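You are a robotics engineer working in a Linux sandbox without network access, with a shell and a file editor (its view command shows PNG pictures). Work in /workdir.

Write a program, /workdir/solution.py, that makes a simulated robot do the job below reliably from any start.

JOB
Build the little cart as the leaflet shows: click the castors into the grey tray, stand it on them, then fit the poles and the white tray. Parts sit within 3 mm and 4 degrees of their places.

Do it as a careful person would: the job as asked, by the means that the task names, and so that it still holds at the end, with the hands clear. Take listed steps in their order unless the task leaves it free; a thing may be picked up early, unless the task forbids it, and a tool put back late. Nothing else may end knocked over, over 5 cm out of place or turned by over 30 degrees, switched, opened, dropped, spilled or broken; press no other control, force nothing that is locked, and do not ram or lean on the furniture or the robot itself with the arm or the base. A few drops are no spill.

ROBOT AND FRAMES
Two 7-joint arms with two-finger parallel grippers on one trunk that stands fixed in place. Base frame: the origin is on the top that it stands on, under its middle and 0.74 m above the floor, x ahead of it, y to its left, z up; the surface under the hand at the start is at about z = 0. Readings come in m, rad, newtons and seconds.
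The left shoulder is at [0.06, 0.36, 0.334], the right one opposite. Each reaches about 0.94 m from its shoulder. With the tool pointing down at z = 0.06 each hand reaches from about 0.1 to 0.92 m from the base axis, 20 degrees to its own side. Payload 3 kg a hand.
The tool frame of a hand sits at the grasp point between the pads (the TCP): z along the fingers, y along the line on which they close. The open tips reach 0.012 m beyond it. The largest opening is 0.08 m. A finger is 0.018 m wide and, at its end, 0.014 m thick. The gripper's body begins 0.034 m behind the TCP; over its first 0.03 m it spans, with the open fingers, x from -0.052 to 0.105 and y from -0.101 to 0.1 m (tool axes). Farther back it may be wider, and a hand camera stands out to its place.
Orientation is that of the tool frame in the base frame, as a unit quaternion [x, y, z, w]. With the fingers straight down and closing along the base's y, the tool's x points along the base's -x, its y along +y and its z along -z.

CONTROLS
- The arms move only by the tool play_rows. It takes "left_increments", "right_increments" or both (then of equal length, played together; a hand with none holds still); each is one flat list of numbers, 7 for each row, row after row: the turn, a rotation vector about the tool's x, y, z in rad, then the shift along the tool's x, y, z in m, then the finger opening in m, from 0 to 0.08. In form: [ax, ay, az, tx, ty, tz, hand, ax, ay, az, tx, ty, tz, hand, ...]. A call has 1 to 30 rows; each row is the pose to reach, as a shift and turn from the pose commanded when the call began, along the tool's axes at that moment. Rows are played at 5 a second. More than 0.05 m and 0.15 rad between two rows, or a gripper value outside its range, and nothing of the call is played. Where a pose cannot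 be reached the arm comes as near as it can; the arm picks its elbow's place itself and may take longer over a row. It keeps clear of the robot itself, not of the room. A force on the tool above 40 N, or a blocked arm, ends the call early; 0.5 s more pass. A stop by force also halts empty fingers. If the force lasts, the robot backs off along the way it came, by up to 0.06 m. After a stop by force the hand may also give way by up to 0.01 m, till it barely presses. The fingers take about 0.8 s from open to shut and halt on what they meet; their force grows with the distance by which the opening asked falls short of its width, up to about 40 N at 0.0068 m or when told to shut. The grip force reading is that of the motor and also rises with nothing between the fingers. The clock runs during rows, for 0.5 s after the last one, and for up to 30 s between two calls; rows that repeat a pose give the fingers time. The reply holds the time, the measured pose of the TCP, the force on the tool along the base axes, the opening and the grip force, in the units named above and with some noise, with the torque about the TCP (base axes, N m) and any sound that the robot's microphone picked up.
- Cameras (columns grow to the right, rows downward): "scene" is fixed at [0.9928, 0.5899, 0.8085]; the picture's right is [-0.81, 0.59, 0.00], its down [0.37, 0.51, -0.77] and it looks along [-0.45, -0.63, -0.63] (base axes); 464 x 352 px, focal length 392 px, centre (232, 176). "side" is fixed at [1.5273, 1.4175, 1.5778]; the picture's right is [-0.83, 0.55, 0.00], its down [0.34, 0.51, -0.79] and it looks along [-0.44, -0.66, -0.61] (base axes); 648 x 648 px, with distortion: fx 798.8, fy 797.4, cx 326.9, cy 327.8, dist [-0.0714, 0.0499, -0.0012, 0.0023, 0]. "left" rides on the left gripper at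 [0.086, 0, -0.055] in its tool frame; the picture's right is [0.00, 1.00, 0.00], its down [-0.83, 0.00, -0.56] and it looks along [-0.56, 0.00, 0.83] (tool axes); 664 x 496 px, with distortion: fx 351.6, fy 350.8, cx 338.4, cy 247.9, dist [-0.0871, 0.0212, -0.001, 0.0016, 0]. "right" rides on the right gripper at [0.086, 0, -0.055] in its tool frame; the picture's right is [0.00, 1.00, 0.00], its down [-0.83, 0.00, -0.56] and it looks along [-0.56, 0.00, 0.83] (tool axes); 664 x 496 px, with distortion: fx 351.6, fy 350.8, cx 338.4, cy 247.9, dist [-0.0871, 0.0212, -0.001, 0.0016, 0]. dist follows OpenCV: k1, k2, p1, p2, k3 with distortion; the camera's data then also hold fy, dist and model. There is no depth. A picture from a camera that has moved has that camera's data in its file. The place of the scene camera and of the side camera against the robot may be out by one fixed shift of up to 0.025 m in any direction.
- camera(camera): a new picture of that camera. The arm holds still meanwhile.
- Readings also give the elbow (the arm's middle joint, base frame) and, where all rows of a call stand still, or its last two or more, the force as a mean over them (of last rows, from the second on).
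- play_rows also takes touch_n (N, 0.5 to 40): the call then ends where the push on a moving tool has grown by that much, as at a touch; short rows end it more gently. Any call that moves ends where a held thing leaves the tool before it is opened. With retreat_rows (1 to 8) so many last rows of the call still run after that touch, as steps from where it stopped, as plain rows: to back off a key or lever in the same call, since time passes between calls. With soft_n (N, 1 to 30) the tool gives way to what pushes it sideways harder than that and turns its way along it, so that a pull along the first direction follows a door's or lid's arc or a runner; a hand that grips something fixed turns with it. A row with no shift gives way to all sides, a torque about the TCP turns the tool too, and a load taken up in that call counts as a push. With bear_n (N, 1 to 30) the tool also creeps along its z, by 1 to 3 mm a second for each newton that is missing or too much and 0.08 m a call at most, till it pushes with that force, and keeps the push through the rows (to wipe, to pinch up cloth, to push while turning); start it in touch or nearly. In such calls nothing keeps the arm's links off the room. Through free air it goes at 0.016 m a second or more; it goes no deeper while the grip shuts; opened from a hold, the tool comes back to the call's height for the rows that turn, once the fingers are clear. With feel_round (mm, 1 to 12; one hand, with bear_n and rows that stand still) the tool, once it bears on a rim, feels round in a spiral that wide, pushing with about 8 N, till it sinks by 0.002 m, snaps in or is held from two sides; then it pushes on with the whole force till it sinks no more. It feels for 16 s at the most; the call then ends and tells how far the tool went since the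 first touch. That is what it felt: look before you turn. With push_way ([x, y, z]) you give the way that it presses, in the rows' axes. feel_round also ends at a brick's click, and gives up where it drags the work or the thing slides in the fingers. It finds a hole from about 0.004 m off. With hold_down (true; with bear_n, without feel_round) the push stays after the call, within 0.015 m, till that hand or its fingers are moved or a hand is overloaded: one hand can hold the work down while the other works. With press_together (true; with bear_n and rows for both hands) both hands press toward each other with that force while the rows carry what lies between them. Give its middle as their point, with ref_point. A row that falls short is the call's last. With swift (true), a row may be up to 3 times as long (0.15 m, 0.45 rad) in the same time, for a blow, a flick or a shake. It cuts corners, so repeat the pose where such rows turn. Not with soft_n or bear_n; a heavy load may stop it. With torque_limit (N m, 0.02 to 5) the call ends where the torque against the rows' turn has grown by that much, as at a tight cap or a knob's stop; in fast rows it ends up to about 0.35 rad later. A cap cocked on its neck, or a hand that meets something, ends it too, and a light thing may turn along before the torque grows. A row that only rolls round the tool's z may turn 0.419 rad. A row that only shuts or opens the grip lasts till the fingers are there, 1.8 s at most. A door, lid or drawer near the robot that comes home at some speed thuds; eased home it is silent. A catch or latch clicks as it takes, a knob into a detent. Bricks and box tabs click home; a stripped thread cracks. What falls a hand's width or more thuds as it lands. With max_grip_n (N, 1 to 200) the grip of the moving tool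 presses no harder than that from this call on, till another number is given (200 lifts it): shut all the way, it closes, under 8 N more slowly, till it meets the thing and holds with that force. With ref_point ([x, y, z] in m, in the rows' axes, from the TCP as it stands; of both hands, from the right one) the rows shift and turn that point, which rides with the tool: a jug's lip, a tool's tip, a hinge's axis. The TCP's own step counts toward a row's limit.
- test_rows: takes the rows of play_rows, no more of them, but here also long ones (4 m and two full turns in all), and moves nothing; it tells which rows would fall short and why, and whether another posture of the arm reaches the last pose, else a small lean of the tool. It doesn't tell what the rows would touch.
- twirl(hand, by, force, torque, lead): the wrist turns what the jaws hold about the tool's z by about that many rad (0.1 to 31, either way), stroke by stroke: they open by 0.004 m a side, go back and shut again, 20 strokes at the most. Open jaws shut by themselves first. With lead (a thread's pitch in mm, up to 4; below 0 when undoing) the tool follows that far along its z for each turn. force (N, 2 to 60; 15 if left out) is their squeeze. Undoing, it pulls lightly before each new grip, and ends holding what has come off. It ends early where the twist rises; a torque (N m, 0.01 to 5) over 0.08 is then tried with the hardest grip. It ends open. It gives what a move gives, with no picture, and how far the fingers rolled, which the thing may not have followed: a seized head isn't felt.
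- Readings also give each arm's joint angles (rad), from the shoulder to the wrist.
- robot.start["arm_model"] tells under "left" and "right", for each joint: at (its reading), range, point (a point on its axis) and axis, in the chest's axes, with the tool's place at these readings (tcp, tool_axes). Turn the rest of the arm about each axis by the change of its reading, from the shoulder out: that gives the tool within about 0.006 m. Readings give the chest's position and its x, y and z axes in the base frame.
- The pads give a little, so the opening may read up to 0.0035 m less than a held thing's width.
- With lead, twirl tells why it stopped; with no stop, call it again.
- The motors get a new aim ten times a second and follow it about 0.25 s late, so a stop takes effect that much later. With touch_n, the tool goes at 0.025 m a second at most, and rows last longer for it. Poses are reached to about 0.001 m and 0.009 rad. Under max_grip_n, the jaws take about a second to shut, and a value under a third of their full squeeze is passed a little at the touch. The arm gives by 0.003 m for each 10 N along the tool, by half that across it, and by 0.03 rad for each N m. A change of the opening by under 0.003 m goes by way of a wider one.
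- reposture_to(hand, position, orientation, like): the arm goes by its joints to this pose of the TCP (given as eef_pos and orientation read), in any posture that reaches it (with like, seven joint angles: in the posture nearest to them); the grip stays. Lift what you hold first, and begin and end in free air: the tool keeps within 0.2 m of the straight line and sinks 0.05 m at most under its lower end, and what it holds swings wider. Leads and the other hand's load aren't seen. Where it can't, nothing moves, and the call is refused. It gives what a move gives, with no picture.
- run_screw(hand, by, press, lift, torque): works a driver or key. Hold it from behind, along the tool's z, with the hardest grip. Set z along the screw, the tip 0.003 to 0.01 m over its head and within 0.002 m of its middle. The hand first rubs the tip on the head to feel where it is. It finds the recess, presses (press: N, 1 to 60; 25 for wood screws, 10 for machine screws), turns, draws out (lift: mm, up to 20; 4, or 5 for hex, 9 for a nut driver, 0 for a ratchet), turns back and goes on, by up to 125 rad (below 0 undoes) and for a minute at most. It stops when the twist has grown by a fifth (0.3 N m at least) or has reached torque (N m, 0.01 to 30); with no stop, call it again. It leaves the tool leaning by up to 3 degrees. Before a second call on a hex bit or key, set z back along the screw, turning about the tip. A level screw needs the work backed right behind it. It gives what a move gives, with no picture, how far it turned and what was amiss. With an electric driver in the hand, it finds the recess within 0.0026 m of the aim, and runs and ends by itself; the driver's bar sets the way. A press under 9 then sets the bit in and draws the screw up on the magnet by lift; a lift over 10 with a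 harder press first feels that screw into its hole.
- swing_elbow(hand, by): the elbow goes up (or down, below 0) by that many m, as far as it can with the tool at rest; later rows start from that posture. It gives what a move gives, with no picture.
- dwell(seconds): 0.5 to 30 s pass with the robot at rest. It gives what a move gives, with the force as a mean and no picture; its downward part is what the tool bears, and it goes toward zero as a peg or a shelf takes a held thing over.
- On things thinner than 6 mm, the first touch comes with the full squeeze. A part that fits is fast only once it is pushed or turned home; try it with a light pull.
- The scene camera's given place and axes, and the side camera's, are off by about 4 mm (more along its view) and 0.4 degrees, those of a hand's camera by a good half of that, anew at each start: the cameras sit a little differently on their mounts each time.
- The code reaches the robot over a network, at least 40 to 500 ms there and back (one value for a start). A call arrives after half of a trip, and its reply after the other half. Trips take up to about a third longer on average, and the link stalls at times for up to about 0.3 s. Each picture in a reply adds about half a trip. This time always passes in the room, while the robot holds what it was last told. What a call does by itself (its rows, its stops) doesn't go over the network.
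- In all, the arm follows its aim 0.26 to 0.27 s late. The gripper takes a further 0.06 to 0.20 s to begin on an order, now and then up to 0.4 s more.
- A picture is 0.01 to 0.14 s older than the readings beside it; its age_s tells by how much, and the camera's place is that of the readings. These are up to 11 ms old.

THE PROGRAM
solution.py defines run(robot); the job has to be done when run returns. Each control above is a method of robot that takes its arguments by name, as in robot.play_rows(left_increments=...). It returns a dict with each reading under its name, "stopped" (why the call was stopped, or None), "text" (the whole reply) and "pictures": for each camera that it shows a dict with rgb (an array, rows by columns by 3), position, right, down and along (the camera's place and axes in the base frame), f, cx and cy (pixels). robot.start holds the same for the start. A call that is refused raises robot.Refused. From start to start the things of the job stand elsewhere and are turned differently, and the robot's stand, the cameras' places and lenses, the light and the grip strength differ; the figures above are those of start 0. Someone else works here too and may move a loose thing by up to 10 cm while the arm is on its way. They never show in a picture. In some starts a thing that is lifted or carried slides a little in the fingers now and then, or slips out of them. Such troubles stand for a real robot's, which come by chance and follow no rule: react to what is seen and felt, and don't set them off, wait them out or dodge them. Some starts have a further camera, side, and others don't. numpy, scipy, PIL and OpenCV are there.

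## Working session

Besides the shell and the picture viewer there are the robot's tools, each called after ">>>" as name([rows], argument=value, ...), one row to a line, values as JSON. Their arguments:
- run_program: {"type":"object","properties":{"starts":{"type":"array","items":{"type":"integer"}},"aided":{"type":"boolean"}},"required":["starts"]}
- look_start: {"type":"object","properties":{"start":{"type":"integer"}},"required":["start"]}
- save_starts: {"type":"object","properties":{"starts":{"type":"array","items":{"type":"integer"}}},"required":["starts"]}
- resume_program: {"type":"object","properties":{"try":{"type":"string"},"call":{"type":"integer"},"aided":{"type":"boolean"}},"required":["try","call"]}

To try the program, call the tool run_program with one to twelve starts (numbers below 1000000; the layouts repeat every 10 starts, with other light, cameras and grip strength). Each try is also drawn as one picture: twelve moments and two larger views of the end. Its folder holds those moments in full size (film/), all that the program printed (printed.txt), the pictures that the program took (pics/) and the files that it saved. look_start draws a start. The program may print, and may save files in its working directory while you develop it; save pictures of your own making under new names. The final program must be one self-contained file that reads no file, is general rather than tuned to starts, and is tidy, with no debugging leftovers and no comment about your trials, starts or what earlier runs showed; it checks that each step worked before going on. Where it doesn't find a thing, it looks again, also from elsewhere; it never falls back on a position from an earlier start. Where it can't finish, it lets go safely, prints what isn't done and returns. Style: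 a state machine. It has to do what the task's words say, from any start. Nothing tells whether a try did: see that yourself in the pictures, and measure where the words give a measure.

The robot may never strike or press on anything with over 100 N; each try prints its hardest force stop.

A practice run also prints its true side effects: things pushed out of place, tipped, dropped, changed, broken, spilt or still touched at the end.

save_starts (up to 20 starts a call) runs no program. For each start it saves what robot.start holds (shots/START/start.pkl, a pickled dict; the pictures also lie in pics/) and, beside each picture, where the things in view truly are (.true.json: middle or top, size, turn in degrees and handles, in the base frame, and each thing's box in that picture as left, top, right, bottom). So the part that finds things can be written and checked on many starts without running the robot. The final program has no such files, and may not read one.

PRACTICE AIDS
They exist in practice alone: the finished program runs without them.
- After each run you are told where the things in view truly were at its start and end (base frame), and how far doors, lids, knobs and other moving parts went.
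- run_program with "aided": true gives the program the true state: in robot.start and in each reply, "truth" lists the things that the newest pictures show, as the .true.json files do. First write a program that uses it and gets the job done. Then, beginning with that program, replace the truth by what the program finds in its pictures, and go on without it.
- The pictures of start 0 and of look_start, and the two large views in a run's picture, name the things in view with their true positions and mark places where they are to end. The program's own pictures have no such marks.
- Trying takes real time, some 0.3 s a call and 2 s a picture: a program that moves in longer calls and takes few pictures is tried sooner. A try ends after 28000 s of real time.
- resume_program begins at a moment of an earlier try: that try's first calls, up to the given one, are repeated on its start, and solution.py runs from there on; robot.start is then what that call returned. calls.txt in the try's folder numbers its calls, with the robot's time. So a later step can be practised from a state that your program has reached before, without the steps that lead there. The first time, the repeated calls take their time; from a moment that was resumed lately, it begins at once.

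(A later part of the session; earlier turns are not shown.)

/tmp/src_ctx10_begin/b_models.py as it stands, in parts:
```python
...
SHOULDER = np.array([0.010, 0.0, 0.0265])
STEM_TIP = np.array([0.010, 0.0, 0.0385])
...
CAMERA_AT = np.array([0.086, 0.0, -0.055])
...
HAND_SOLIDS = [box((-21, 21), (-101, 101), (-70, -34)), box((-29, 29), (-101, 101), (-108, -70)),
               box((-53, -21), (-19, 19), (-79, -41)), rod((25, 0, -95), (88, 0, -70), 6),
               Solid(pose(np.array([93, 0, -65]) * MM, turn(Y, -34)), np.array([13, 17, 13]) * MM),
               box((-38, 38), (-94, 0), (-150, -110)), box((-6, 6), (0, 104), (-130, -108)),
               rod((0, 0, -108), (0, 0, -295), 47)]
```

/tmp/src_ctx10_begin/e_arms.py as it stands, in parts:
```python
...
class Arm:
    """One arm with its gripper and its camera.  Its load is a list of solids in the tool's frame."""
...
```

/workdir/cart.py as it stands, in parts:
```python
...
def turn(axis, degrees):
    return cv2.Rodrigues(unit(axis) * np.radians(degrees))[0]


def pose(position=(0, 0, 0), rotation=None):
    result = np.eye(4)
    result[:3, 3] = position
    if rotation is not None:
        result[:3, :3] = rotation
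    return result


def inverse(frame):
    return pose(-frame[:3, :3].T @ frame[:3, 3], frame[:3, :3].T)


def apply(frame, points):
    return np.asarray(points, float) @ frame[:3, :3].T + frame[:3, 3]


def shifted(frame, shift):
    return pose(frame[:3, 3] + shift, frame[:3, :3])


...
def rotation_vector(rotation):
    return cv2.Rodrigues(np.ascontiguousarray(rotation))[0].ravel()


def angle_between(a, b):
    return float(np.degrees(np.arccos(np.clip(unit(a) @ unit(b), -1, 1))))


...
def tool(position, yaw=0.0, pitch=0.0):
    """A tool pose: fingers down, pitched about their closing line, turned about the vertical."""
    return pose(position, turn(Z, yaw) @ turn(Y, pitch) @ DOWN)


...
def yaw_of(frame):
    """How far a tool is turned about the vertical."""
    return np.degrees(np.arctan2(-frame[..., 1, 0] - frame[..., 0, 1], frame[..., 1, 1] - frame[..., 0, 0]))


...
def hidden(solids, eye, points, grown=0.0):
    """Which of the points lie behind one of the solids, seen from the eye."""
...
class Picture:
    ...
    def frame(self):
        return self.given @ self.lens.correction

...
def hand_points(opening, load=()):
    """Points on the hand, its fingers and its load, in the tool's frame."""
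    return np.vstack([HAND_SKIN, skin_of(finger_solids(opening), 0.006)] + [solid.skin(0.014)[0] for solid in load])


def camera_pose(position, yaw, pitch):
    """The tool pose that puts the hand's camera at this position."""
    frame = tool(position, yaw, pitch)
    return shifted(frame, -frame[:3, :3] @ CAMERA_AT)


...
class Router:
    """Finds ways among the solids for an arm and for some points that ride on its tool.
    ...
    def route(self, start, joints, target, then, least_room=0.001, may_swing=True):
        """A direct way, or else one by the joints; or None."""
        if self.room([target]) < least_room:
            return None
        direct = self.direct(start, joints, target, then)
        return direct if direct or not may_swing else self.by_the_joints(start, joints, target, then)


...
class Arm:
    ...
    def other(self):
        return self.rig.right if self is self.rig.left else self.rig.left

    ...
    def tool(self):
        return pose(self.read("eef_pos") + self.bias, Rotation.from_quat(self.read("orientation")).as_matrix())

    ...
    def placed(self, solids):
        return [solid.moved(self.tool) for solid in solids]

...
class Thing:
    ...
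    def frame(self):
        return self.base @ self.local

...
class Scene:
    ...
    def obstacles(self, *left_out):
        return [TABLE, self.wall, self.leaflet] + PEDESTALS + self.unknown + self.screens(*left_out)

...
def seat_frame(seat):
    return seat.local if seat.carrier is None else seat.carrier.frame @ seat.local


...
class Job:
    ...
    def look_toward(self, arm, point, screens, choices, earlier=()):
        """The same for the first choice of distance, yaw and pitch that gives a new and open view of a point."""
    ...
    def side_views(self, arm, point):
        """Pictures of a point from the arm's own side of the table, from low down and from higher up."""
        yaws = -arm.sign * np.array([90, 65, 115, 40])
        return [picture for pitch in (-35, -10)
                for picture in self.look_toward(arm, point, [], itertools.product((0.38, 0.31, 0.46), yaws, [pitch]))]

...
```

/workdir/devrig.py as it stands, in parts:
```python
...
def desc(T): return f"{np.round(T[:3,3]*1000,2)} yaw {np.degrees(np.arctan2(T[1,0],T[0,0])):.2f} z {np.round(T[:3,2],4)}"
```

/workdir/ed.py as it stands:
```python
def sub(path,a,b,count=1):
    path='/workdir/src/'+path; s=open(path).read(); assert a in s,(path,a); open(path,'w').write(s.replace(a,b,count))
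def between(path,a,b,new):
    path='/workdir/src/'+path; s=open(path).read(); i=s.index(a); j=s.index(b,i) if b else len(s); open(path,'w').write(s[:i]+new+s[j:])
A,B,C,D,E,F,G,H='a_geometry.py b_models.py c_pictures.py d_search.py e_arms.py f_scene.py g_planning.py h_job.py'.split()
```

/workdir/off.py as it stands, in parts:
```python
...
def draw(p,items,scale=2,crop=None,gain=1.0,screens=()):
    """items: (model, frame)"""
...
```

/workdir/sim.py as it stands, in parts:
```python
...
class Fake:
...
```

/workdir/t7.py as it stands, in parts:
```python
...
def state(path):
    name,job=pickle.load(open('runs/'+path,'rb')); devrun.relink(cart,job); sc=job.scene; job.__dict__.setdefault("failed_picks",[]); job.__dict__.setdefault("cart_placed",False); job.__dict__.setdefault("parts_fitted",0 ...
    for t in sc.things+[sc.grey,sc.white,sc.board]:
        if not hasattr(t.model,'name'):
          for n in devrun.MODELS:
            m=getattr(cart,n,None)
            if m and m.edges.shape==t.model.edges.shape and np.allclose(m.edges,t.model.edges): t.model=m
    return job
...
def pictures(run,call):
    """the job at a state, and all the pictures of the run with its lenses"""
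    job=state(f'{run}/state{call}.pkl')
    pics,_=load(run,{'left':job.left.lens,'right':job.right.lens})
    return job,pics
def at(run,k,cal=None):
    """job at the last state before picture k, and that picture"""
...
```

View /workdir/v/a.png

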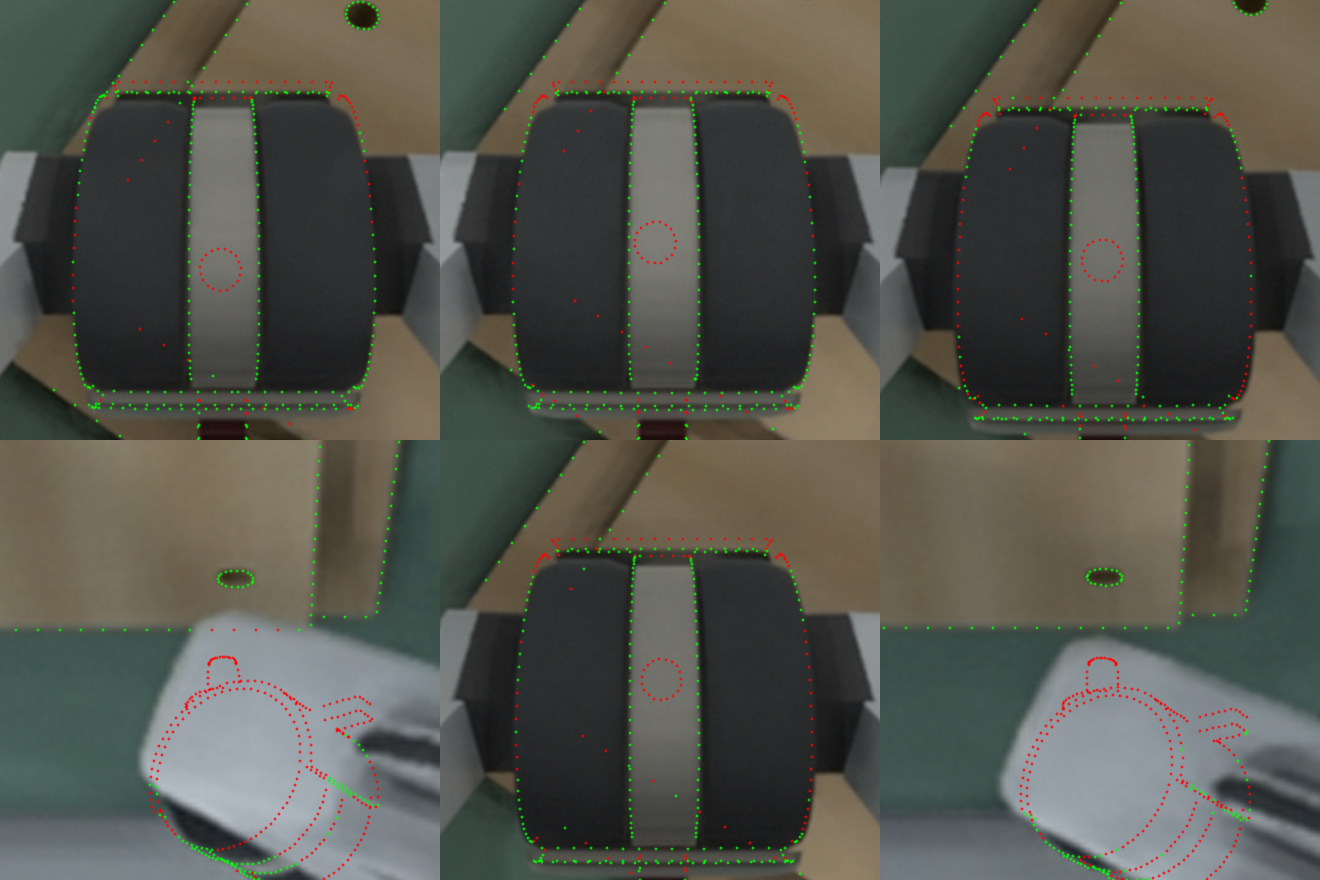

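```bash
cd /workdir; cat > t43.py <<'EOF'
from t7 import *
for run,k,call in (('030_start21',47,189),('030_start21',48,196),('030_start21',49,206),('030_start21',67,269),('030_start27',29,112),('030_start27',26,96),('030_start21',44,174)):
    job=state(f'{run}/state{call}.pkl'); j0,p=at(run,k); p.load=[]
    hand=p.tool; loc=(job.part or j0.part).local; out=[]
    print(run,k,'before',desc(j0.part.local))
    for a in range(-15,16,3):
        f,s=fit(CASTOR,hand@loc@pose(rotation=turn(Y,a)),[p],IN_HAND,0.002,[],hand)
        l=inverse(hand)@f; r=rotation_vector(j0.part.local[:3,:3].T@l[:3,:3]); print('  ',a,round(s,3),np.round(l[:3,3]*1000,1),np.round(np.degrees(r),1),np.round(apply(l,STEM_TIP)*1000,1))
EOF
python t43.py
```

```text
030_start21 47 before [-0.82  0.    1.82] yaw -0.58 z [-0.941  0.001  0.34 ]
   -15 0.71 [-0.5 -0.3  3.5] [-0.2 -3.2 -0. ] [-34.5  -0.1  24.1]
   -12 0.742 [ 0.5 -0.2  3.1] [-0.3 -2.8  0.1] [-33.3   0.   23.9]
   -9 0.737 [ 0.4 -0.2  3.1] [-0.3 -2.3  0. ] [-33.3  -0.   24.3]
   -6 0.8 [ 0.5 -0.2  2.4] [-0.2  2.7  0. ] [-31.2  -0.2  26.4]
   -3 0.798 [ 0.4 -0.2  2.4] [-0.2  3.2  0.1] [-31.1  -0.1  26.7]
   0 0.819 [ 0.2 -0.2  2.5] [-0.2  5.2  0.1] [-30.4  -0.1  27.9]
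   3 0.802 [-0.4 -0.3  3.3] [-0.1  9.9 -0.1] [-28.9  -0.2  31.1]
   6 0.797 [-0.4 -0.3  3.3] [-0.2 10.1 -0.1] [-28.8  -0.2  31.2]
   9 0.742 [-1.4 -0.2  3.9] [-0.2 14.1 -0. ] [-27.7  -0.2  33.7]
   12 0.746 [-0.2 -0.2  2.8] [-0.2 21.4 -0.1] [-22.5  -0.2  35.7]
   15 0.747 [-0.1 -0.2  2.8] [-0.2 22.  -0. ] [-22.1  -0.2  35.9]
030_start21 48 before [ 0.23 -0.23  2.51] yaw -0.30 z [-0.907  0.004  0.421]
   -15 0.724 [-0.5 -0.2  3.4] [ 0.1 -7.7 -0. ] [-34.3  -0.1  24.4]
   -12 0.755 [ 0.3 -0.2  3.1] [ 0.1 -7.3 -0. ] [-33.3  -0.1  24.3]
   -9 0.762 [ 0.2 -0.2  3.2] [ 0.  -6.9  0. ] [-33.3  -0.1  24.6]
   -6 0.786 [ 0.4 -0.1  2.3] [-0.  -2.4  0.1] [-31.3  -0.   26.3]
   -3 0.806 [ 0.2 -0.2  2.5] [0.  0.1 0. ] [-30.5  -0.   27.8]
   0 0.801 [ 0.2 -0.2  2.5] [0.  0.2 0.1] [-30.4  -0.   27.9]
   3 0.795 [ 0.1 -0.2  2.5] [0.  1.2 0.1] [-30.   -0.   28.4]
   6 0.787 [-0.5 -0.2  3.3] [ 0.   4.9 -0. ] [-28.9  -0.1  31.2]
   9 0.739 [-1.4 -0.2  3.8] [0.3 9.  0. ] [-27.7  -0.3  33.6]
   12 0.712 [-0.1 -0.1  2.6] [-0.1 16.5 -0. ] [-22.3   0.   35.6]
   15 0.714 [ 0.  -0.1  2.6] [-0.1 17.1 -0. ] [-21.9  -0.   35.8]
030_start21 49 before [ 0.18 -0.15  2.46] yaw -0.14 z [-0.905  0.004  0.425]
   -15 0.748 [ 0.4 -0.2  3.2] [ 0.1 -7.3 -0.1] [-33.2  -0.1  24.5]
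   -12 0.752 [ 0.3 -0.2  3.3] [ 0.1 -7.1 -0. ] [-33.2  -0.1  24.7]
   -9 0.756 [ 0.2 -0.2  3.3] [ 0.1 -6.7 -0. ] [-33.2  -0.1  25. ]
   -6 0.758 [-0.  -0.2  3.4] [ 0.1 -6.  -0.1] [-33.1  -0.1  25.5]
   -3 0.788 [-0.4 -0.2  3.4] [ 0.1  4.5 -0.1] [-28.9  -0.2  31.2]
   0 0.788 [-0.4 -0.2  3.4] [ 0.2  4.8 -0.1] [-28.8  -0.3  31.3]
   3 0.728 [-1.3 -0.3  4. ] [ 0.4  8.8 -0.1] [-27.7  -0.4  33.7]
   6 0.688 [-0.5 -0.2  3. ] [ 0.1 11.7 -0.1] [-25.3  -0.2  34. ]
   9 0.724 [ 0.  -0.2  2.7] [ 0.1 16.8 -0.1] [-22.   -0.2  35.9]
   12 0.723 [ 0.  -0.2  2.7] [ 0.1 17.  -0.1] [-21.8  -0.2  35.9]
   15 0.708 [-2.  -0.2  3.7] [ 0.  23.6 -0.1] [-20.   -0.1  39.2]
030_start21 67 before [0.32 0.   1.6 ] yaw 179.80 z [0.765 0.006 0.644]
   -15 0.69 [ 0.8 -0.2  1. ] [ -0.3 -13.8  -0. ] [30.9 -0.2 27. ]
   -12 0.696 [ 0.7 -0.1  1.1] [ -0.4 -11.9  -0.3] [29.9 -0.2 28.2]
   -9 0.781 [ 0.8 -0.1  1.1] [-0.4 -3.  -0.3] [25.5 -0.1 32.3]
   -6 0.821 [ 0.8 -0.2  1.1] [-0.3 -0.3 -0.2] [24.  -0.  33.5]
   -3 0.811 [ 0.9 -0.2  1.1] [-0.3 -0.2 -0.2] [24.  -0.  33.4]
   0 0.811 [ 0.9 -0.2  1.1] [-0.3 -0.2 -0.2] [24.  -0.1 33.4]
   3 0.814 [ 0.9 -0.2  1. ] [-0.3 -0.1 -0.2] [24.  -0.1 33.4]
   6 0.714 [ 1.  -0.1  1.1] [-0.1  6.2 -0.7] [20.4  0.3 35.8]
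   9 0.714 [ 1.1 -0.   1.1] [-0.1  6.2 -0.7] [20.4  0.3 35.8]
   12 0.701 [ 1.1 -0.   1.1] [-0.1  6.2 -0.7] [20.4  0.3 35.8]
   15 0.633 [0.6 0.  1.3] [ 0.  16.2 -1. ] [13.6  0.6 38.8]
030_start27 29 before [0.23 0.   2.43] yaw 0.12 z [ 0.767 -0.003  0.641]
   -15 0.665 [-0.7  0.1  2.2] [ -0.3 -16.2   0. ] [29.   0.2 28.6]
   -12 0.652 [-0.8  0.1  2.2] [ -0.2 -13.2   0.2] [30.4  0.1 27. ]
   -9 0.689 [-0.9  0.1  2.3] [-0.1 -9.3  0. ] [31.8  0.1 24.9]
   -6 0.732 [-0.1  0.1  2. ] [-0.4  0.4  0.1] [35.9  0.2 18.8]
   -3 0.779 [-0.   0.1  2. ] [-0.4  0.5  0. ] [36.1  0.3 18.7]
   0 0.775 [-0.   0.1  2. ] [-0.4  0.7 -0. ] [36.1  0.2 18.6]
   3 0.744 [0.  0.1 2.1] [-0.4  0.9 -0.1] [36.2  0.3 18.5]
   6 0.753 [0.  0.1 2.1] [-0.4  0.9 -0. ] [36.2  0.3 18.5]
   9 0.738 [0.  0.1 2.2] [-0.4  1.3 -0. ] [36.3  0.3 18.4]
   12 0.723 [-0.   0.1  2.4] [-0.4  2.   0. ] [36.5  0.3 18.2]
   15 0.814 [-0.4  0.1  2.3] [-0.3  4.4  0.1] [36.8  0.2 16.5]
030_start27 26 before [-0.03  0.    6.36] yaw -0.31 z [-0.939  0.002  0.343]
   -15 0.844 [-0.8 -0.1  6.8] [ 0.1 -5.8 -0.4] [-35.6  -0.2  26. ]
   -12 0.85 [-0.8 -0.1  6.9] [ 0.1 -5.7 -0.3] [-35.6  -0.1  26.1]
   -9 0.845 [-0.9 -0.1  6.9] [ 0.1 -5.5 -0.3] [-35.7  -0.1  26.3]
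   -6 0.837 [-2.4 -0.1  7.6] [ 0.2  0.9 -0.4] [-34.8  -0.2  30.7]
   -3 0.777 [ 0.4 -0.   6.3] [ 0.3  1.7 -0.3] [-31.6  -0.2  29.9]
   0 0.823 [-0.2 -0.   6.6] [ 0.2  6.7 -0.2] [-30.1  -0.2  32.8]
   3 0.815 [-0.2 -0.   6.6] [ 0.3  7.1 -0.2] [-29.9  -0.2  33. ]
   6 0.807 [-0.2 -0.   6.6] [ 0.3  7.4 -0.2] [-29.8  -0.2  33.2]
   9 0.808 [-0.4 -0.1  6.7] [ 0.3 12.4 -0.3] [-27.5  -0.3  35.8]
   12 0.805 [-0.4 -0.1  6.7] [ 0.3 12.6 -0.3] [-27.4  -0.3  35.8]
   15 0.815 [-0.4 -0.1  6.6] [ 0.3 12.8 -0.3] [-27.3  -0.3  36. ]
030_start21 44 before [-0.41  0.    1.34] yaw 0.57 z [-0.866 -0.001  0.5  ]
   -15 0.796 [-0.6 -0.2  1.4] [ -0.6 -17.2  -0.3] [-35.9   0.1  19.7]
   -12 0.726 [-0.7 -0.2  1.4] [-0.5 -8.6 -0.2] [-32.9   0.1  24.7]
   -9 0.755 [ 0.1 -0.2  1.1] [-0.6 -6.7 -0.2] [-31.3   0.2  25.5]
   -6 0.83 [-0.1 -0.3  1.2] [-0.4 -3.2 -0.2] [-29.9  -0.   27.4]
   -3 0.807 [-0.3 -0.3  1.3] [-0.3 -1.3 -0.2] [-29.3  -0.1  28.5]
   0 0.847 [ 0.2 -0.3  1.1] [-0.3  4.4 -0.2] [-26.   -0.1  31.1]
   3 0.842 [ 0.2 -0.3  1.1] [-0.3  4.6 -0.2] [-25.8  -0.1  31.2]
   6 0.842 [ 0.2 -0.3  1.1] [-0.3  4.8 -0.2] [-25.8  -0.1  31.2]
   9 0.847 [ 0.2 -0.3  1.1] [-0.3  5.  -0.2] [-25.6  -0.1  31.4]
   12 0.812 [-0.2 -0.2  1.6] [-0.5 13.5 -0.3] [-21.3   0.   35.3]
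   15 0.813 [-0.1 -0.2  1.5] [-0.6 13.8 -0.3] [-21.    0.2  35.4]
```

```bash
cd /workdir; cat > t44.py <<'EOF'
from t7 import *
ims=[];im2=[]
for run,k,call in (('030_start21',47,189),('030_start21',67,269),('030_start27',26,96)):
    job=state(f'{run}/state{call}.pkl'); j0,p=at(run,k); p.load=[]
    hand=p.tool; loc=(job.part or j0.part).local
    T,s=fit(CASTOR,hand@loc,[p],IN_HAND,0.002,[],hand)
    ims.append(draw(p,[],2,(340,382,113),1.6)); im2.append(draw(p,[(CASTOR,T)],2,(340,382,113),1.6))
cv2.imwrite('v/a.png',np.vstack([np.hstack(ims),np.hstack(im2)]))
EOF
python t44.py
```

```text
(no output)
```

View /workdir/v/a.png

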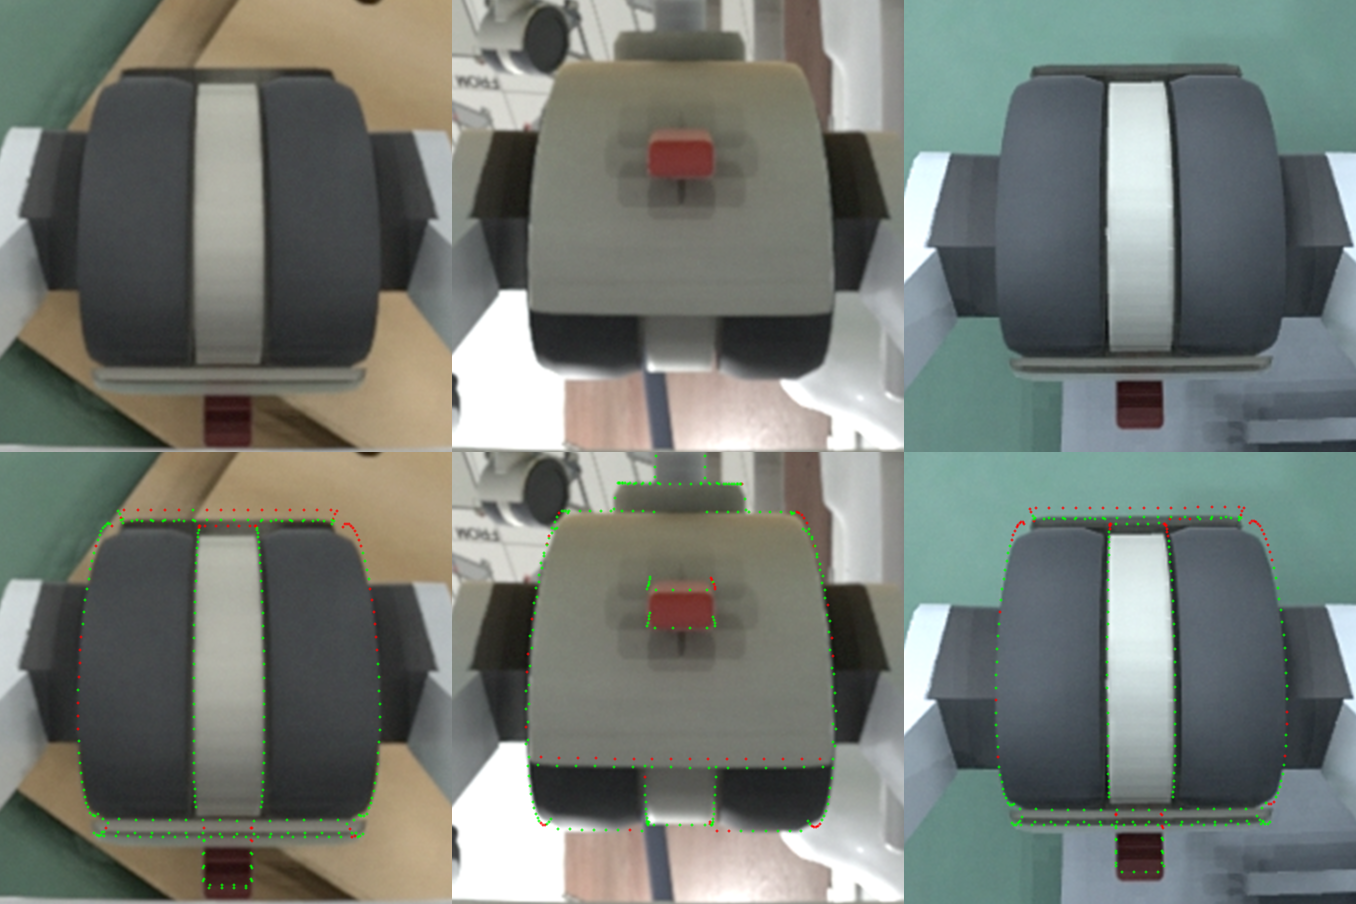

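```bash
cd /workdir; cat > t45.py <<'EOF'
from t7 import *
ims=[]
for run,k,call in (('030_start21',47,189),('030_start21',49,206),('030_start27',26,96),('030_start21',44,174),('030_start27',29,112),('030_start21',70,284)):
    job=state(f'{run}/state{call}.pkl'); j0,p=at(run,k); p.load=[]
    hand=p.tool; loc=(job.part or j0.part).local; out=[]; t=time.time()
    T0,s0=fit(CASTOR,hand@loc,[p],IN_HAND,0.004,[],hand)
    up=p.frame[:3,1]
    for a in range(-12,13,4):
      for d in (-2,-1,0,1,2):
        f,s=fit(CASTOR,shifted(T0@pose(rotation=turn(Y,a)),d*MM*up),[p],IN_HAND,0.0007,[],hand)
        l=inverse(hand)@f; r=rotation_vector(j0.part.local[:3,:3].T@l[:3,:3]); out.append((s,a,d,np.round(l[:3,3]*1000,1),np.round(np.degrees(r),1),np.round(apply(l,STEM_TIP)*1000,1),f))
    print(run,k,round(s0,3),np.round(apply(inverse(hand)@T0,STEM_TIP)*1000,1),time.time()-t)
    out.sort(key=lambda o:-o[0])
    for o in out[:8]: print('   ',round(o[0],3),*o[1:6])
    ims.append(draw(p,[(CASTOR,out[0][6])],2,(340,382,113),1.6))
cv2.imwrite('v/a.png',np.vstack([np.hstack(ims[:3]),np.hstack(ims[3:])]))
EOF
python t45.py
```

```text
030_start21 47 0.728 [-32.6  -0.3  27.1] 1.9742166996002197
    0.858 12 2 [-1.8 -0.3  2.1] [-0.  15.1 -0. ] [-27.6  -0.3  32.4]
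    0.83 4 2 [-1.4 -0.3  2. ] [-0.1  7.   0. ] [-31.2  -0.2  28.3]
    0.827 8 2 [-1.7 -0.3  2.1] [-0.1 10.  -0.1] [-30.1  -0.3  30. ]
    0.818 4 1 [ 0.2 -0.2  2.5] [-0.2  5.2  0. ] [-30.4  -0.2  27.9]
    0.812 0 1 [ 0.3 -0.2  2.5] [-0.2  4.5  0.1] [-30.7  -0.1  27.5]
    0.811 -8 2 [-1.4 -0.2  2. ] [-0.2 -5.8  0. ] [-36.3  -0.1  21. ]
    0.808 4 0 [-0.5 -0.3  3.4] [-0.1  9.7 -0.1] [-29.1  -0.3  31.1]
    0.807 -4 2 [-1.4 -0.2  2. ] [-0.2 -5.3 -0. ] [-36.2  -0.1  21.4]
030_start21 49 0.788 [-28.8  -0.2  31.3] 2.0721750259399414
    0.866 4 2 [-1.8 -0.3  2.2] [ 0.3  9.8 -0. ] [-27.7  -0.3  32.5]
    0.826 0 2 [-1.6 -0.2  2.2] [ 0.1  4.7 -0.1] [-30.   -0.2  30. ]
    0.819 4 1 [-0.2 -0.2  2.7] [ 0.   6.8 -0. ] [-27.6  -0.1  31.6]
    0.819 -4 2 [-1.3 -0.2  2. ] [ 0.1  1.6 -0.1] [-31.2  -0.2  28.2]
    0.817 0 1 [-0.2 -0.2  2.7] [ 0.1  6.5 -0. ] [-27.7  -0.1  31.4]
    0.807 -12 2 [-1.4 -0.2  2.1] [  0.1 -10.   -0. ] [-36.   -0.2  21.8]
    0.806 -4 1 [ 0.1 -0.2  2.6] [ 0.1  1.  -0. ] [-30.   -0.2  28.6]
    0.802 12 2 [-1.9 -0.2  2.5] [ 0.1 15.7 -0.1] [-24.5  -0.2  35.2]
030_start27 26 0.866 [-33.7  -0.1  31. ] 2.3082385063171387
    0.872 8 1 [-2.1 -0.1  6.6] [ 0.2  9.7 -0.2] [-30.6  -0.2  34.4]
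    0.866 12 0 [-2.2 -0.2  6.5] [ 0.4 15.3 -0.5] [-27.8  -0.5  36.9]
    0.865 0 1 [-1.5 -0.1  6.1] [ 0.2  5.9 -0.4] [-31.8  -0.2  31.9]
    0.864 12 1 [-2.2 -0.1  6.5] [ 0.4 15.3 -0.5] [-27.8  -0.5  36.9]
    0.863 4 1 [-1.6 -0.1  6.1] [ 0.2  6.  -0.4] [-31.7  -0.2  32. ]
    0.861 0 0 [-1.9 -0.1  6.7] [ 0.3  3.4 -0.5] [-33.2  -0.3  31.2]
    0.856 4 0 [-2.  -0.1  6.7] [ 0.3  3.9 -0.5] [-33.1  -0.4  31.6]
    0.85 -8 -1 [-1.1 -0.1  7. ] [ 0.2 -5.2 -0.4] [-35.8  -0.2  26.6]
030_start21 44 0.847 [-26.   -0.1  31.1] 2.0852580070495605
    0.86 8 0 [-0.1 -0.3  1.4] [-0.4  9.7 -0.1] [-23.3   0.   33.7]
    0.851 4 -1 [-0.1 -0.3  1.4] [-0.4  9.  -0.1] [-23.7  -0.   33.4]
    0.848 -4 -1 [ 0.1 -0.3  1.1] [-0.3  4.5 -0.2] [-26.   -0.1  31.2]
    0.848 4 0 [-0.1 -0.3  1.4] [-0.4  9.  -0.1] [-23.7  -0.   33.4]
    0.847 -4 0 [ 0.1 -0.3  1.1] [-0.3  4.4 -0.2] [-26.   -0.1  31.1]
    0.847 0 -1 [ 0.1 -0.3  1.1] [-0.3  4.7 -0.2] [-25.8  -0.1  31.2]
    0.847 0 1 [ 0.2 -0.3  1.1] [-0.3  4.6 -0.2] [-25.9  -0.1  31.2]
    0.843 0 0 [ 0.2 -0.3  1.1] [-0.3  4.7 -0.2] [-25.8  -0.1  31.2]
030_start27 29 0.776 [36.1  0.3 18.6] 2.2613399028778076
    0.808 8 -1 [-0.4  0.1  2.3] [-0.3  4.1  0. ] [36.6  0.2 16.7]
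    0.799 0 2 [-0.6  0.1  2.1] [-0.3  3.2  0. ] [36.2  0.2 17.1]
    0.799 -4 2 [-0.6  0.1  1.9] [-0.3  2.5 -0.1] [36.   0.2 17.4]
    0.785 0 1 [-0.6  0.1  2.1] [-0.3  3.3  0. ] [36.3  0.2 17. ]
    0.779 4 1 [-0.5  0.1  2.1] [-0.3  3.5 -0. ] [36.4  0.2 16.9]
    0.778 4 0 [-0.5  0.1  2.1] [-0.3  3.5  0. ] [36.4  0.2 16.9]
    0.776 0 0 [-0.   0.1  2. ] [-0.3  0.7 -0.1] [36.1  0.2 18.6]
    0.757 0 -1 [-0.1  0.2  2. ] [-0.5 -1.5 -0.1] [35.4  0.4 20. ]
030_start21 70 0.866 [-11.2  -0.2  32.2] 1.898695707321167
    0.874 -8 0 [-0.8 -0.3 -6.3] [ 0.2 -7.5 -0. ] [-5.7 -0.3 33.2]
    0.867 0 0 [-0.9 -0.3 -6.2] [ 0.2  0.5 -0.1] [-11.2  -0.3  32.2]
    0.865 4 1 [-0.5 -0.4 -6.8] [0.2 1.2 0.1] [-11.3  -0.4  31.5]
    0.858 -12 -1 [-0.7 -0.3 -6.3] [ 0.2 -9.6  0. ] [-4.1 -0.4 33.3]
    0.854 -8 -1 [-0.6 -0.3 -6.3] [ 0.2 -6.7 -0. ] [-6.1 -0.3 33.1]
    0.847 -8 1 [-0.5 -0.3 -6.8] [ 0.3 -8.7  0. ] [-4.5 -0.2 32.8]
    0.844 -4 1 [-0.5 -0.3 -6.8] [ 0.3 -5.9 -0. ] [-6.5 -0.3 32.5]
    0.838 4 0 [-0.8 -0.4 -6.3] [0.2 2.7 0.1] [-12.6  -0.4  31.7]
```

View /workdir/v/a.png

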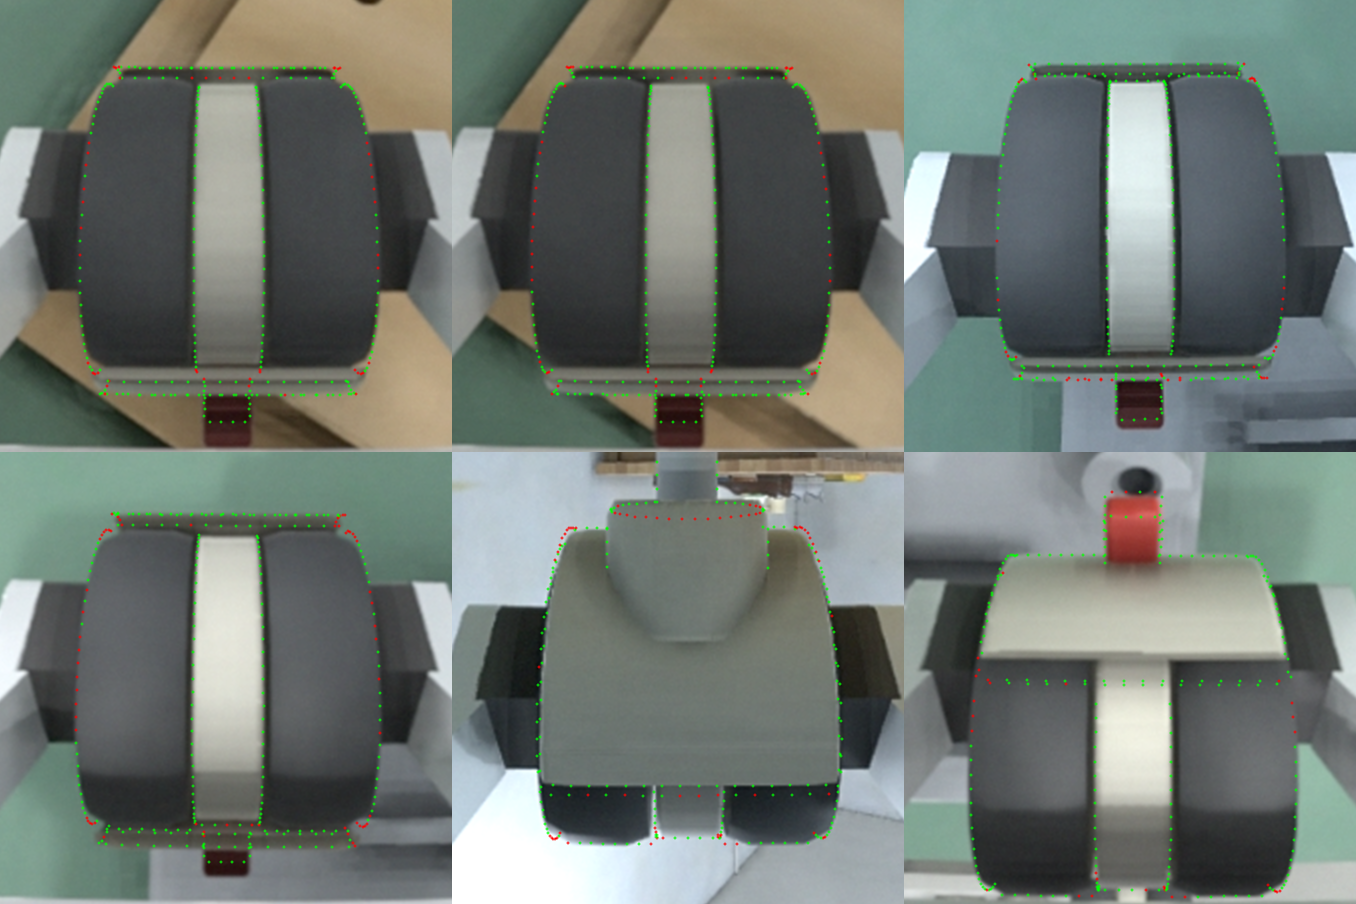

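```bash
cd /workdir; cat > /tmp/e3.py <<'EOF'
from ed import *
between(H,'    def side_views(','    # ---- taking stock','''    def side_views(self, arm, point):
        """Pictures of a point from the arm's own side of the table and past the other hand, from low down and higher up."""
        yaws, screens = -arm.sign * np.array([90, 65, 115, 40, 140]), arm.other.placed(HAND_SOLIDS)
        return [picture for pitch in (-35, -10)
                for picture in self.look_toward(arm, point, screens, itertools.product((0.31, 0.38, 0.46), yaws, [pitch]))]

''')
EOF
grep -n "side_views" src/*.py; cat > t46.py <<'EOF'
from sim import *
# which side views does the other hand get, for held castors at their seats
for run,call in (('030_start21',189),('030_start21',196)):
    job=state(f'{run}/state{call}.pkl'); job.fake=Fake(job); arm=job.part.holder
    Arm.look=lambda self: type('P',(),dict(eye=apply(self.tool,CAMERA_AT),tool=self.tool))()
    for dz in (0.04,0.03,0.02):
      for yaws in ([90,65,115,40,140],):
        pt=seat_frame(job.seat)[:3,3]-dz*Z; out=[]
        for pitch in (-35,-10):
            for p in job.look_toward(arm.other,pt,arm.placed(HAND_SOLIDS),itertools.product((0.38,0.31,0.46),-arm.other.sign*np.array(yaws),[pitch])):
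                tip=apply(job.part.frame,[STEM_TIP,SHOULDER,(0,0,0)])
                out.append((np.round(p.eye,2),round(yaw_of(p.tool)),hidden(arm.solids,p.eye,tip),round(angle_between(job.part.frame[:3,1],p.eye-pt))))
        print(dz,out)
EOF
python t46.py
```

```text
src/h_job.py:87:    def side_views(self, arm, point):
src/h_job.py:110:            pictures += self.side_views(busy.other, self.scene.grey.centre * (1, 1, 0))
src/h_job.py:367:            pictures += self.side_views(arm.other, seat_frame(seat)[:3, 3] - 0.04 * Z)
src/h_job.py:424:        pictures = self.side_views(self.use(self.arms_for(white.centre)[0]), white.centre - 0.04 * Z)
0.04 []
0.03 []
0.02 []
0.04 [(array([ 0.46, -0.07,  0.23]), -65, array([False, False,  True]), 29)]
0.03 [(array([ 0.46, -0.07,  0.24]), -65, array([False, False,  True]), 29)]
0.02 []
```

```bash
cd /workdir; cat > t46.py <<'EOF'
from sim import *
for run,call in (('030_start21',189),):
    job=state(f'{run}/state{call}.pkl'); job.fake=Fake(job); arm=job.part.holder; o=arm.other
    pt=apply(job.part.frame,SHOULDER); print(pt,desc(arm.tool),job.scene.unknown)
    for pitch in (-45,-35,-20,-10):
      for d in (0.26,0.31,0.38,0.46):
        row=[]
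        for yaw in range(20,161,20):
            looks=tool((0,0,0),-yaw,pitch)[:3,:3]@turn(Y,8)@CAMERA_LOOKS; eye=pt-d*looks
            r=Router(o.chain,hand_points(0.08),job.scene.obstacles()+arm.bulk).route(o.aim,o.joints,camera_pose(eye,-yaw,pitch),[],0.02)
            h=hidden(arm.solids,eye,apply(job.part.frame,[STEM_TIP,SHOULDER])).any()
            row.append(f"{yaw}:{'-' if r is None else 'S' if r.stops else 'D'}{'h' if h else ' '}{round(angle_between(job.part.frame[:3,1],eye-pt)):3}")
        print(pitch,d,*row,sep='  ')
EOF
python t46.py
```

```text
[ 0.6226 -0.4418  0.0594] [ 633.12 -435.37   86.76] yaw -149.19 z [-0.779 -0.465 -0.421] []
-45  0.26  20:-  43  40:-  27  60:-  19  80:-  28  100:-h 44  120:-h 63  140:-h 81  160:-h100
-45  0.31  20:-  43  40:-  27  60:-  19  80:-  28  100:-h 44  120:-h 63  140:-h 81  160:-h100
-45  0.38  20:-  43  40:-  27  60:-  19  80:-  28  100:-h 44  120:-h 63  140:-h 81  160:-h100
-45  0.46  20:-  43  40:-  27  60:S  19  80:D  28  100:Dh 44  120:-h 63  140:-h 81  160:-h100
-35  0.26  20:-  47  40:-  34  60:-  29  80:-h 35  100:-h 49  120:-h 65  140:-h 82  160:-h 99
-35  0.31  20:-  47  40:-  34  60:-  29  80:-h 35  100:-h 49  120:-h 65  140:-h 82  160:-h 99
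-35  0.38  20:-  47  40:-  34  60:-  29  80:-h 35  100:-h 49  120:-h 65  140:-h 82  160:-h 99
-35  0.46  20:-  47  40:-  34  60:-  29  80:-h 35  100:-h 49  120:-h 65  140:-h 82  160:-h 99
-20  0.26  20:-  56  40:-  47  60:-h 44  80:-h 48  100:-h 57  120:-h 69  140:-h 83  160:-h 98
-20  0.31  20:-  56  40:-  47  60:-h 44  80:-h 48  100:-h 57  120:-h 69  140:-h 83  160:-h 98
-20  0.38  20:-  56  40:-h 47  60:-h 44  80:-h 48  100:-h 57  120:-h 69  140:-h 83  160:-h 98
-20  0.46  20:-  56  40:-h 47  60:-h 44  80:-h 48  100:-h 57  120:-h 69  140:-h 83  160:-h 98
-10  0.26  20:-  63  40:-  56  60:-h 54  80:-h 56  100:-h 63  120:-h 73  140:-h 85  160:-h 96
-10  0.31  20:-  63  40:-  56  60:-h 54  80:-h 56  100:-h 63  120:-h 73  140:-h 85  160:-h 96
-10  0.38  20:-  63  40:-h 56  60:-h 54  80:-h 56  100:-h 63  120:-h 73  140:-h 85  160:-h 96
-10  0.46  20:-  63  40:-h 56  60:-h 54  80:-h 56  100:-h 63  120:-h 73  140:-h 85  160:-h 96
```

```bash
cd /workdir; cat > t47.py <<'EOF'
from t7 import *
job,pics=pictures('030_start21',174); part=job.scene.on(None,'castor')[0]; scr=job.scene.screens(part)
j2=state('030_start21/state182.pkl')
print(desc(part.frame))
ims=[]
for ks in ([38],[39],[45],[46],[38,39],[38,39,45],[38,39,45,46],[45,46]):
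    for sp in (0.002,0.004):
        f,s=fit(CASTOR,part.frame,[pics[k] for k in ks],NEAR,sp,scr); print(ks,sp,desc(f),round(s,2))
f,s=fit(CASTOR,part.frame,[pics[k] for k in (38,39,45,46)],NEAR,0.002,scr)
for k,h in ((38,55),(39,55),(45,55),(46,110)): ims.append(draw(pics[k],[(CASTOR,f)],165/h,h,1.5,scr))
cv2.imwrite('v/a.png',np.hstack(ims))
EOF
python t47.py
```

```text
[ 708.19 -194.86   19.39] yaw 78.24 z [0.085 0.972 0.217]
[38] 0.002 [ 707.91 -194.85   18.19] yaw 81.96 z [0.09  0.972 0.218] 0.73
[38] 0.004 [ 707.98 -194.86   18.14] yaw 80.88 z [0.089 0.972 0.217] 0.72
[39] 0.002 [ 708.43 -194.62   19.36] yaw 78.77 z [0.077 0.971 0.227] 0.76
[39] 0.004 [ 708.42 -194.61   19.4 ] yaw 78.75 z [0.077 0.971 0.228] 0.77
[45] 0.002 [ 708.58 -194.23   20.09] yaw 81.53 z [0.104 0.975 0.198] 0.85
[45] 0.004 [ 708.57 -194.24   20.11] yaw 81.53 z [0.104 0.975 0.198] 0.85
[46] 0.002 [ 708.5  -193.5    20.19] yaw 84.09 z [0.098 0.972 0.214] 0.86
[46] 0.004 [ 708.49 -193.51   20.19] yaw 83.81 z [0.098 0.976 0.194] 0.87
[38, 39] 0.002 [ 708.18 -194.86   19.4 ] yaw 78.31 z [0.086 0.972 0.217] 0.72
[38, 39] 0.004 [ 708.18 -194.86   19.43] yaw 78.26 z [0.085 0.973 0.217] 0.72
[38, 39, 45] 0.002 [ 708.19 -194.86   20.84] yaw 86.32 z [0.096 0.975 0.202] 0.62
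[38, 39, 45] 0.004 [ 708.17 -194.88   20.88] yaw 86.46 z [0.095 0.975 0.202] 0.63
[38, 39, 45, 46] 0.002 [ 708.32 -194.41   20.3 ] yaw 85.30 z [0.097 0.975 0.199] 0.64
[38, 39, 45, 46] 0.004 [ 708.32 -194.42   20.3 ] yaw 85.23 z [0.097 0.975 0.199] 0.64
[45, 46] 0.002 [ 708.48 -193.71   20.21] yaw 84.05 z [0.099 0.973 0.21 ] 0.84
[45, 46] 0.004 [ 708.5  -193.7    20.22] yaw 83.96 z [0.099 0.972 0.211] 0.83
```

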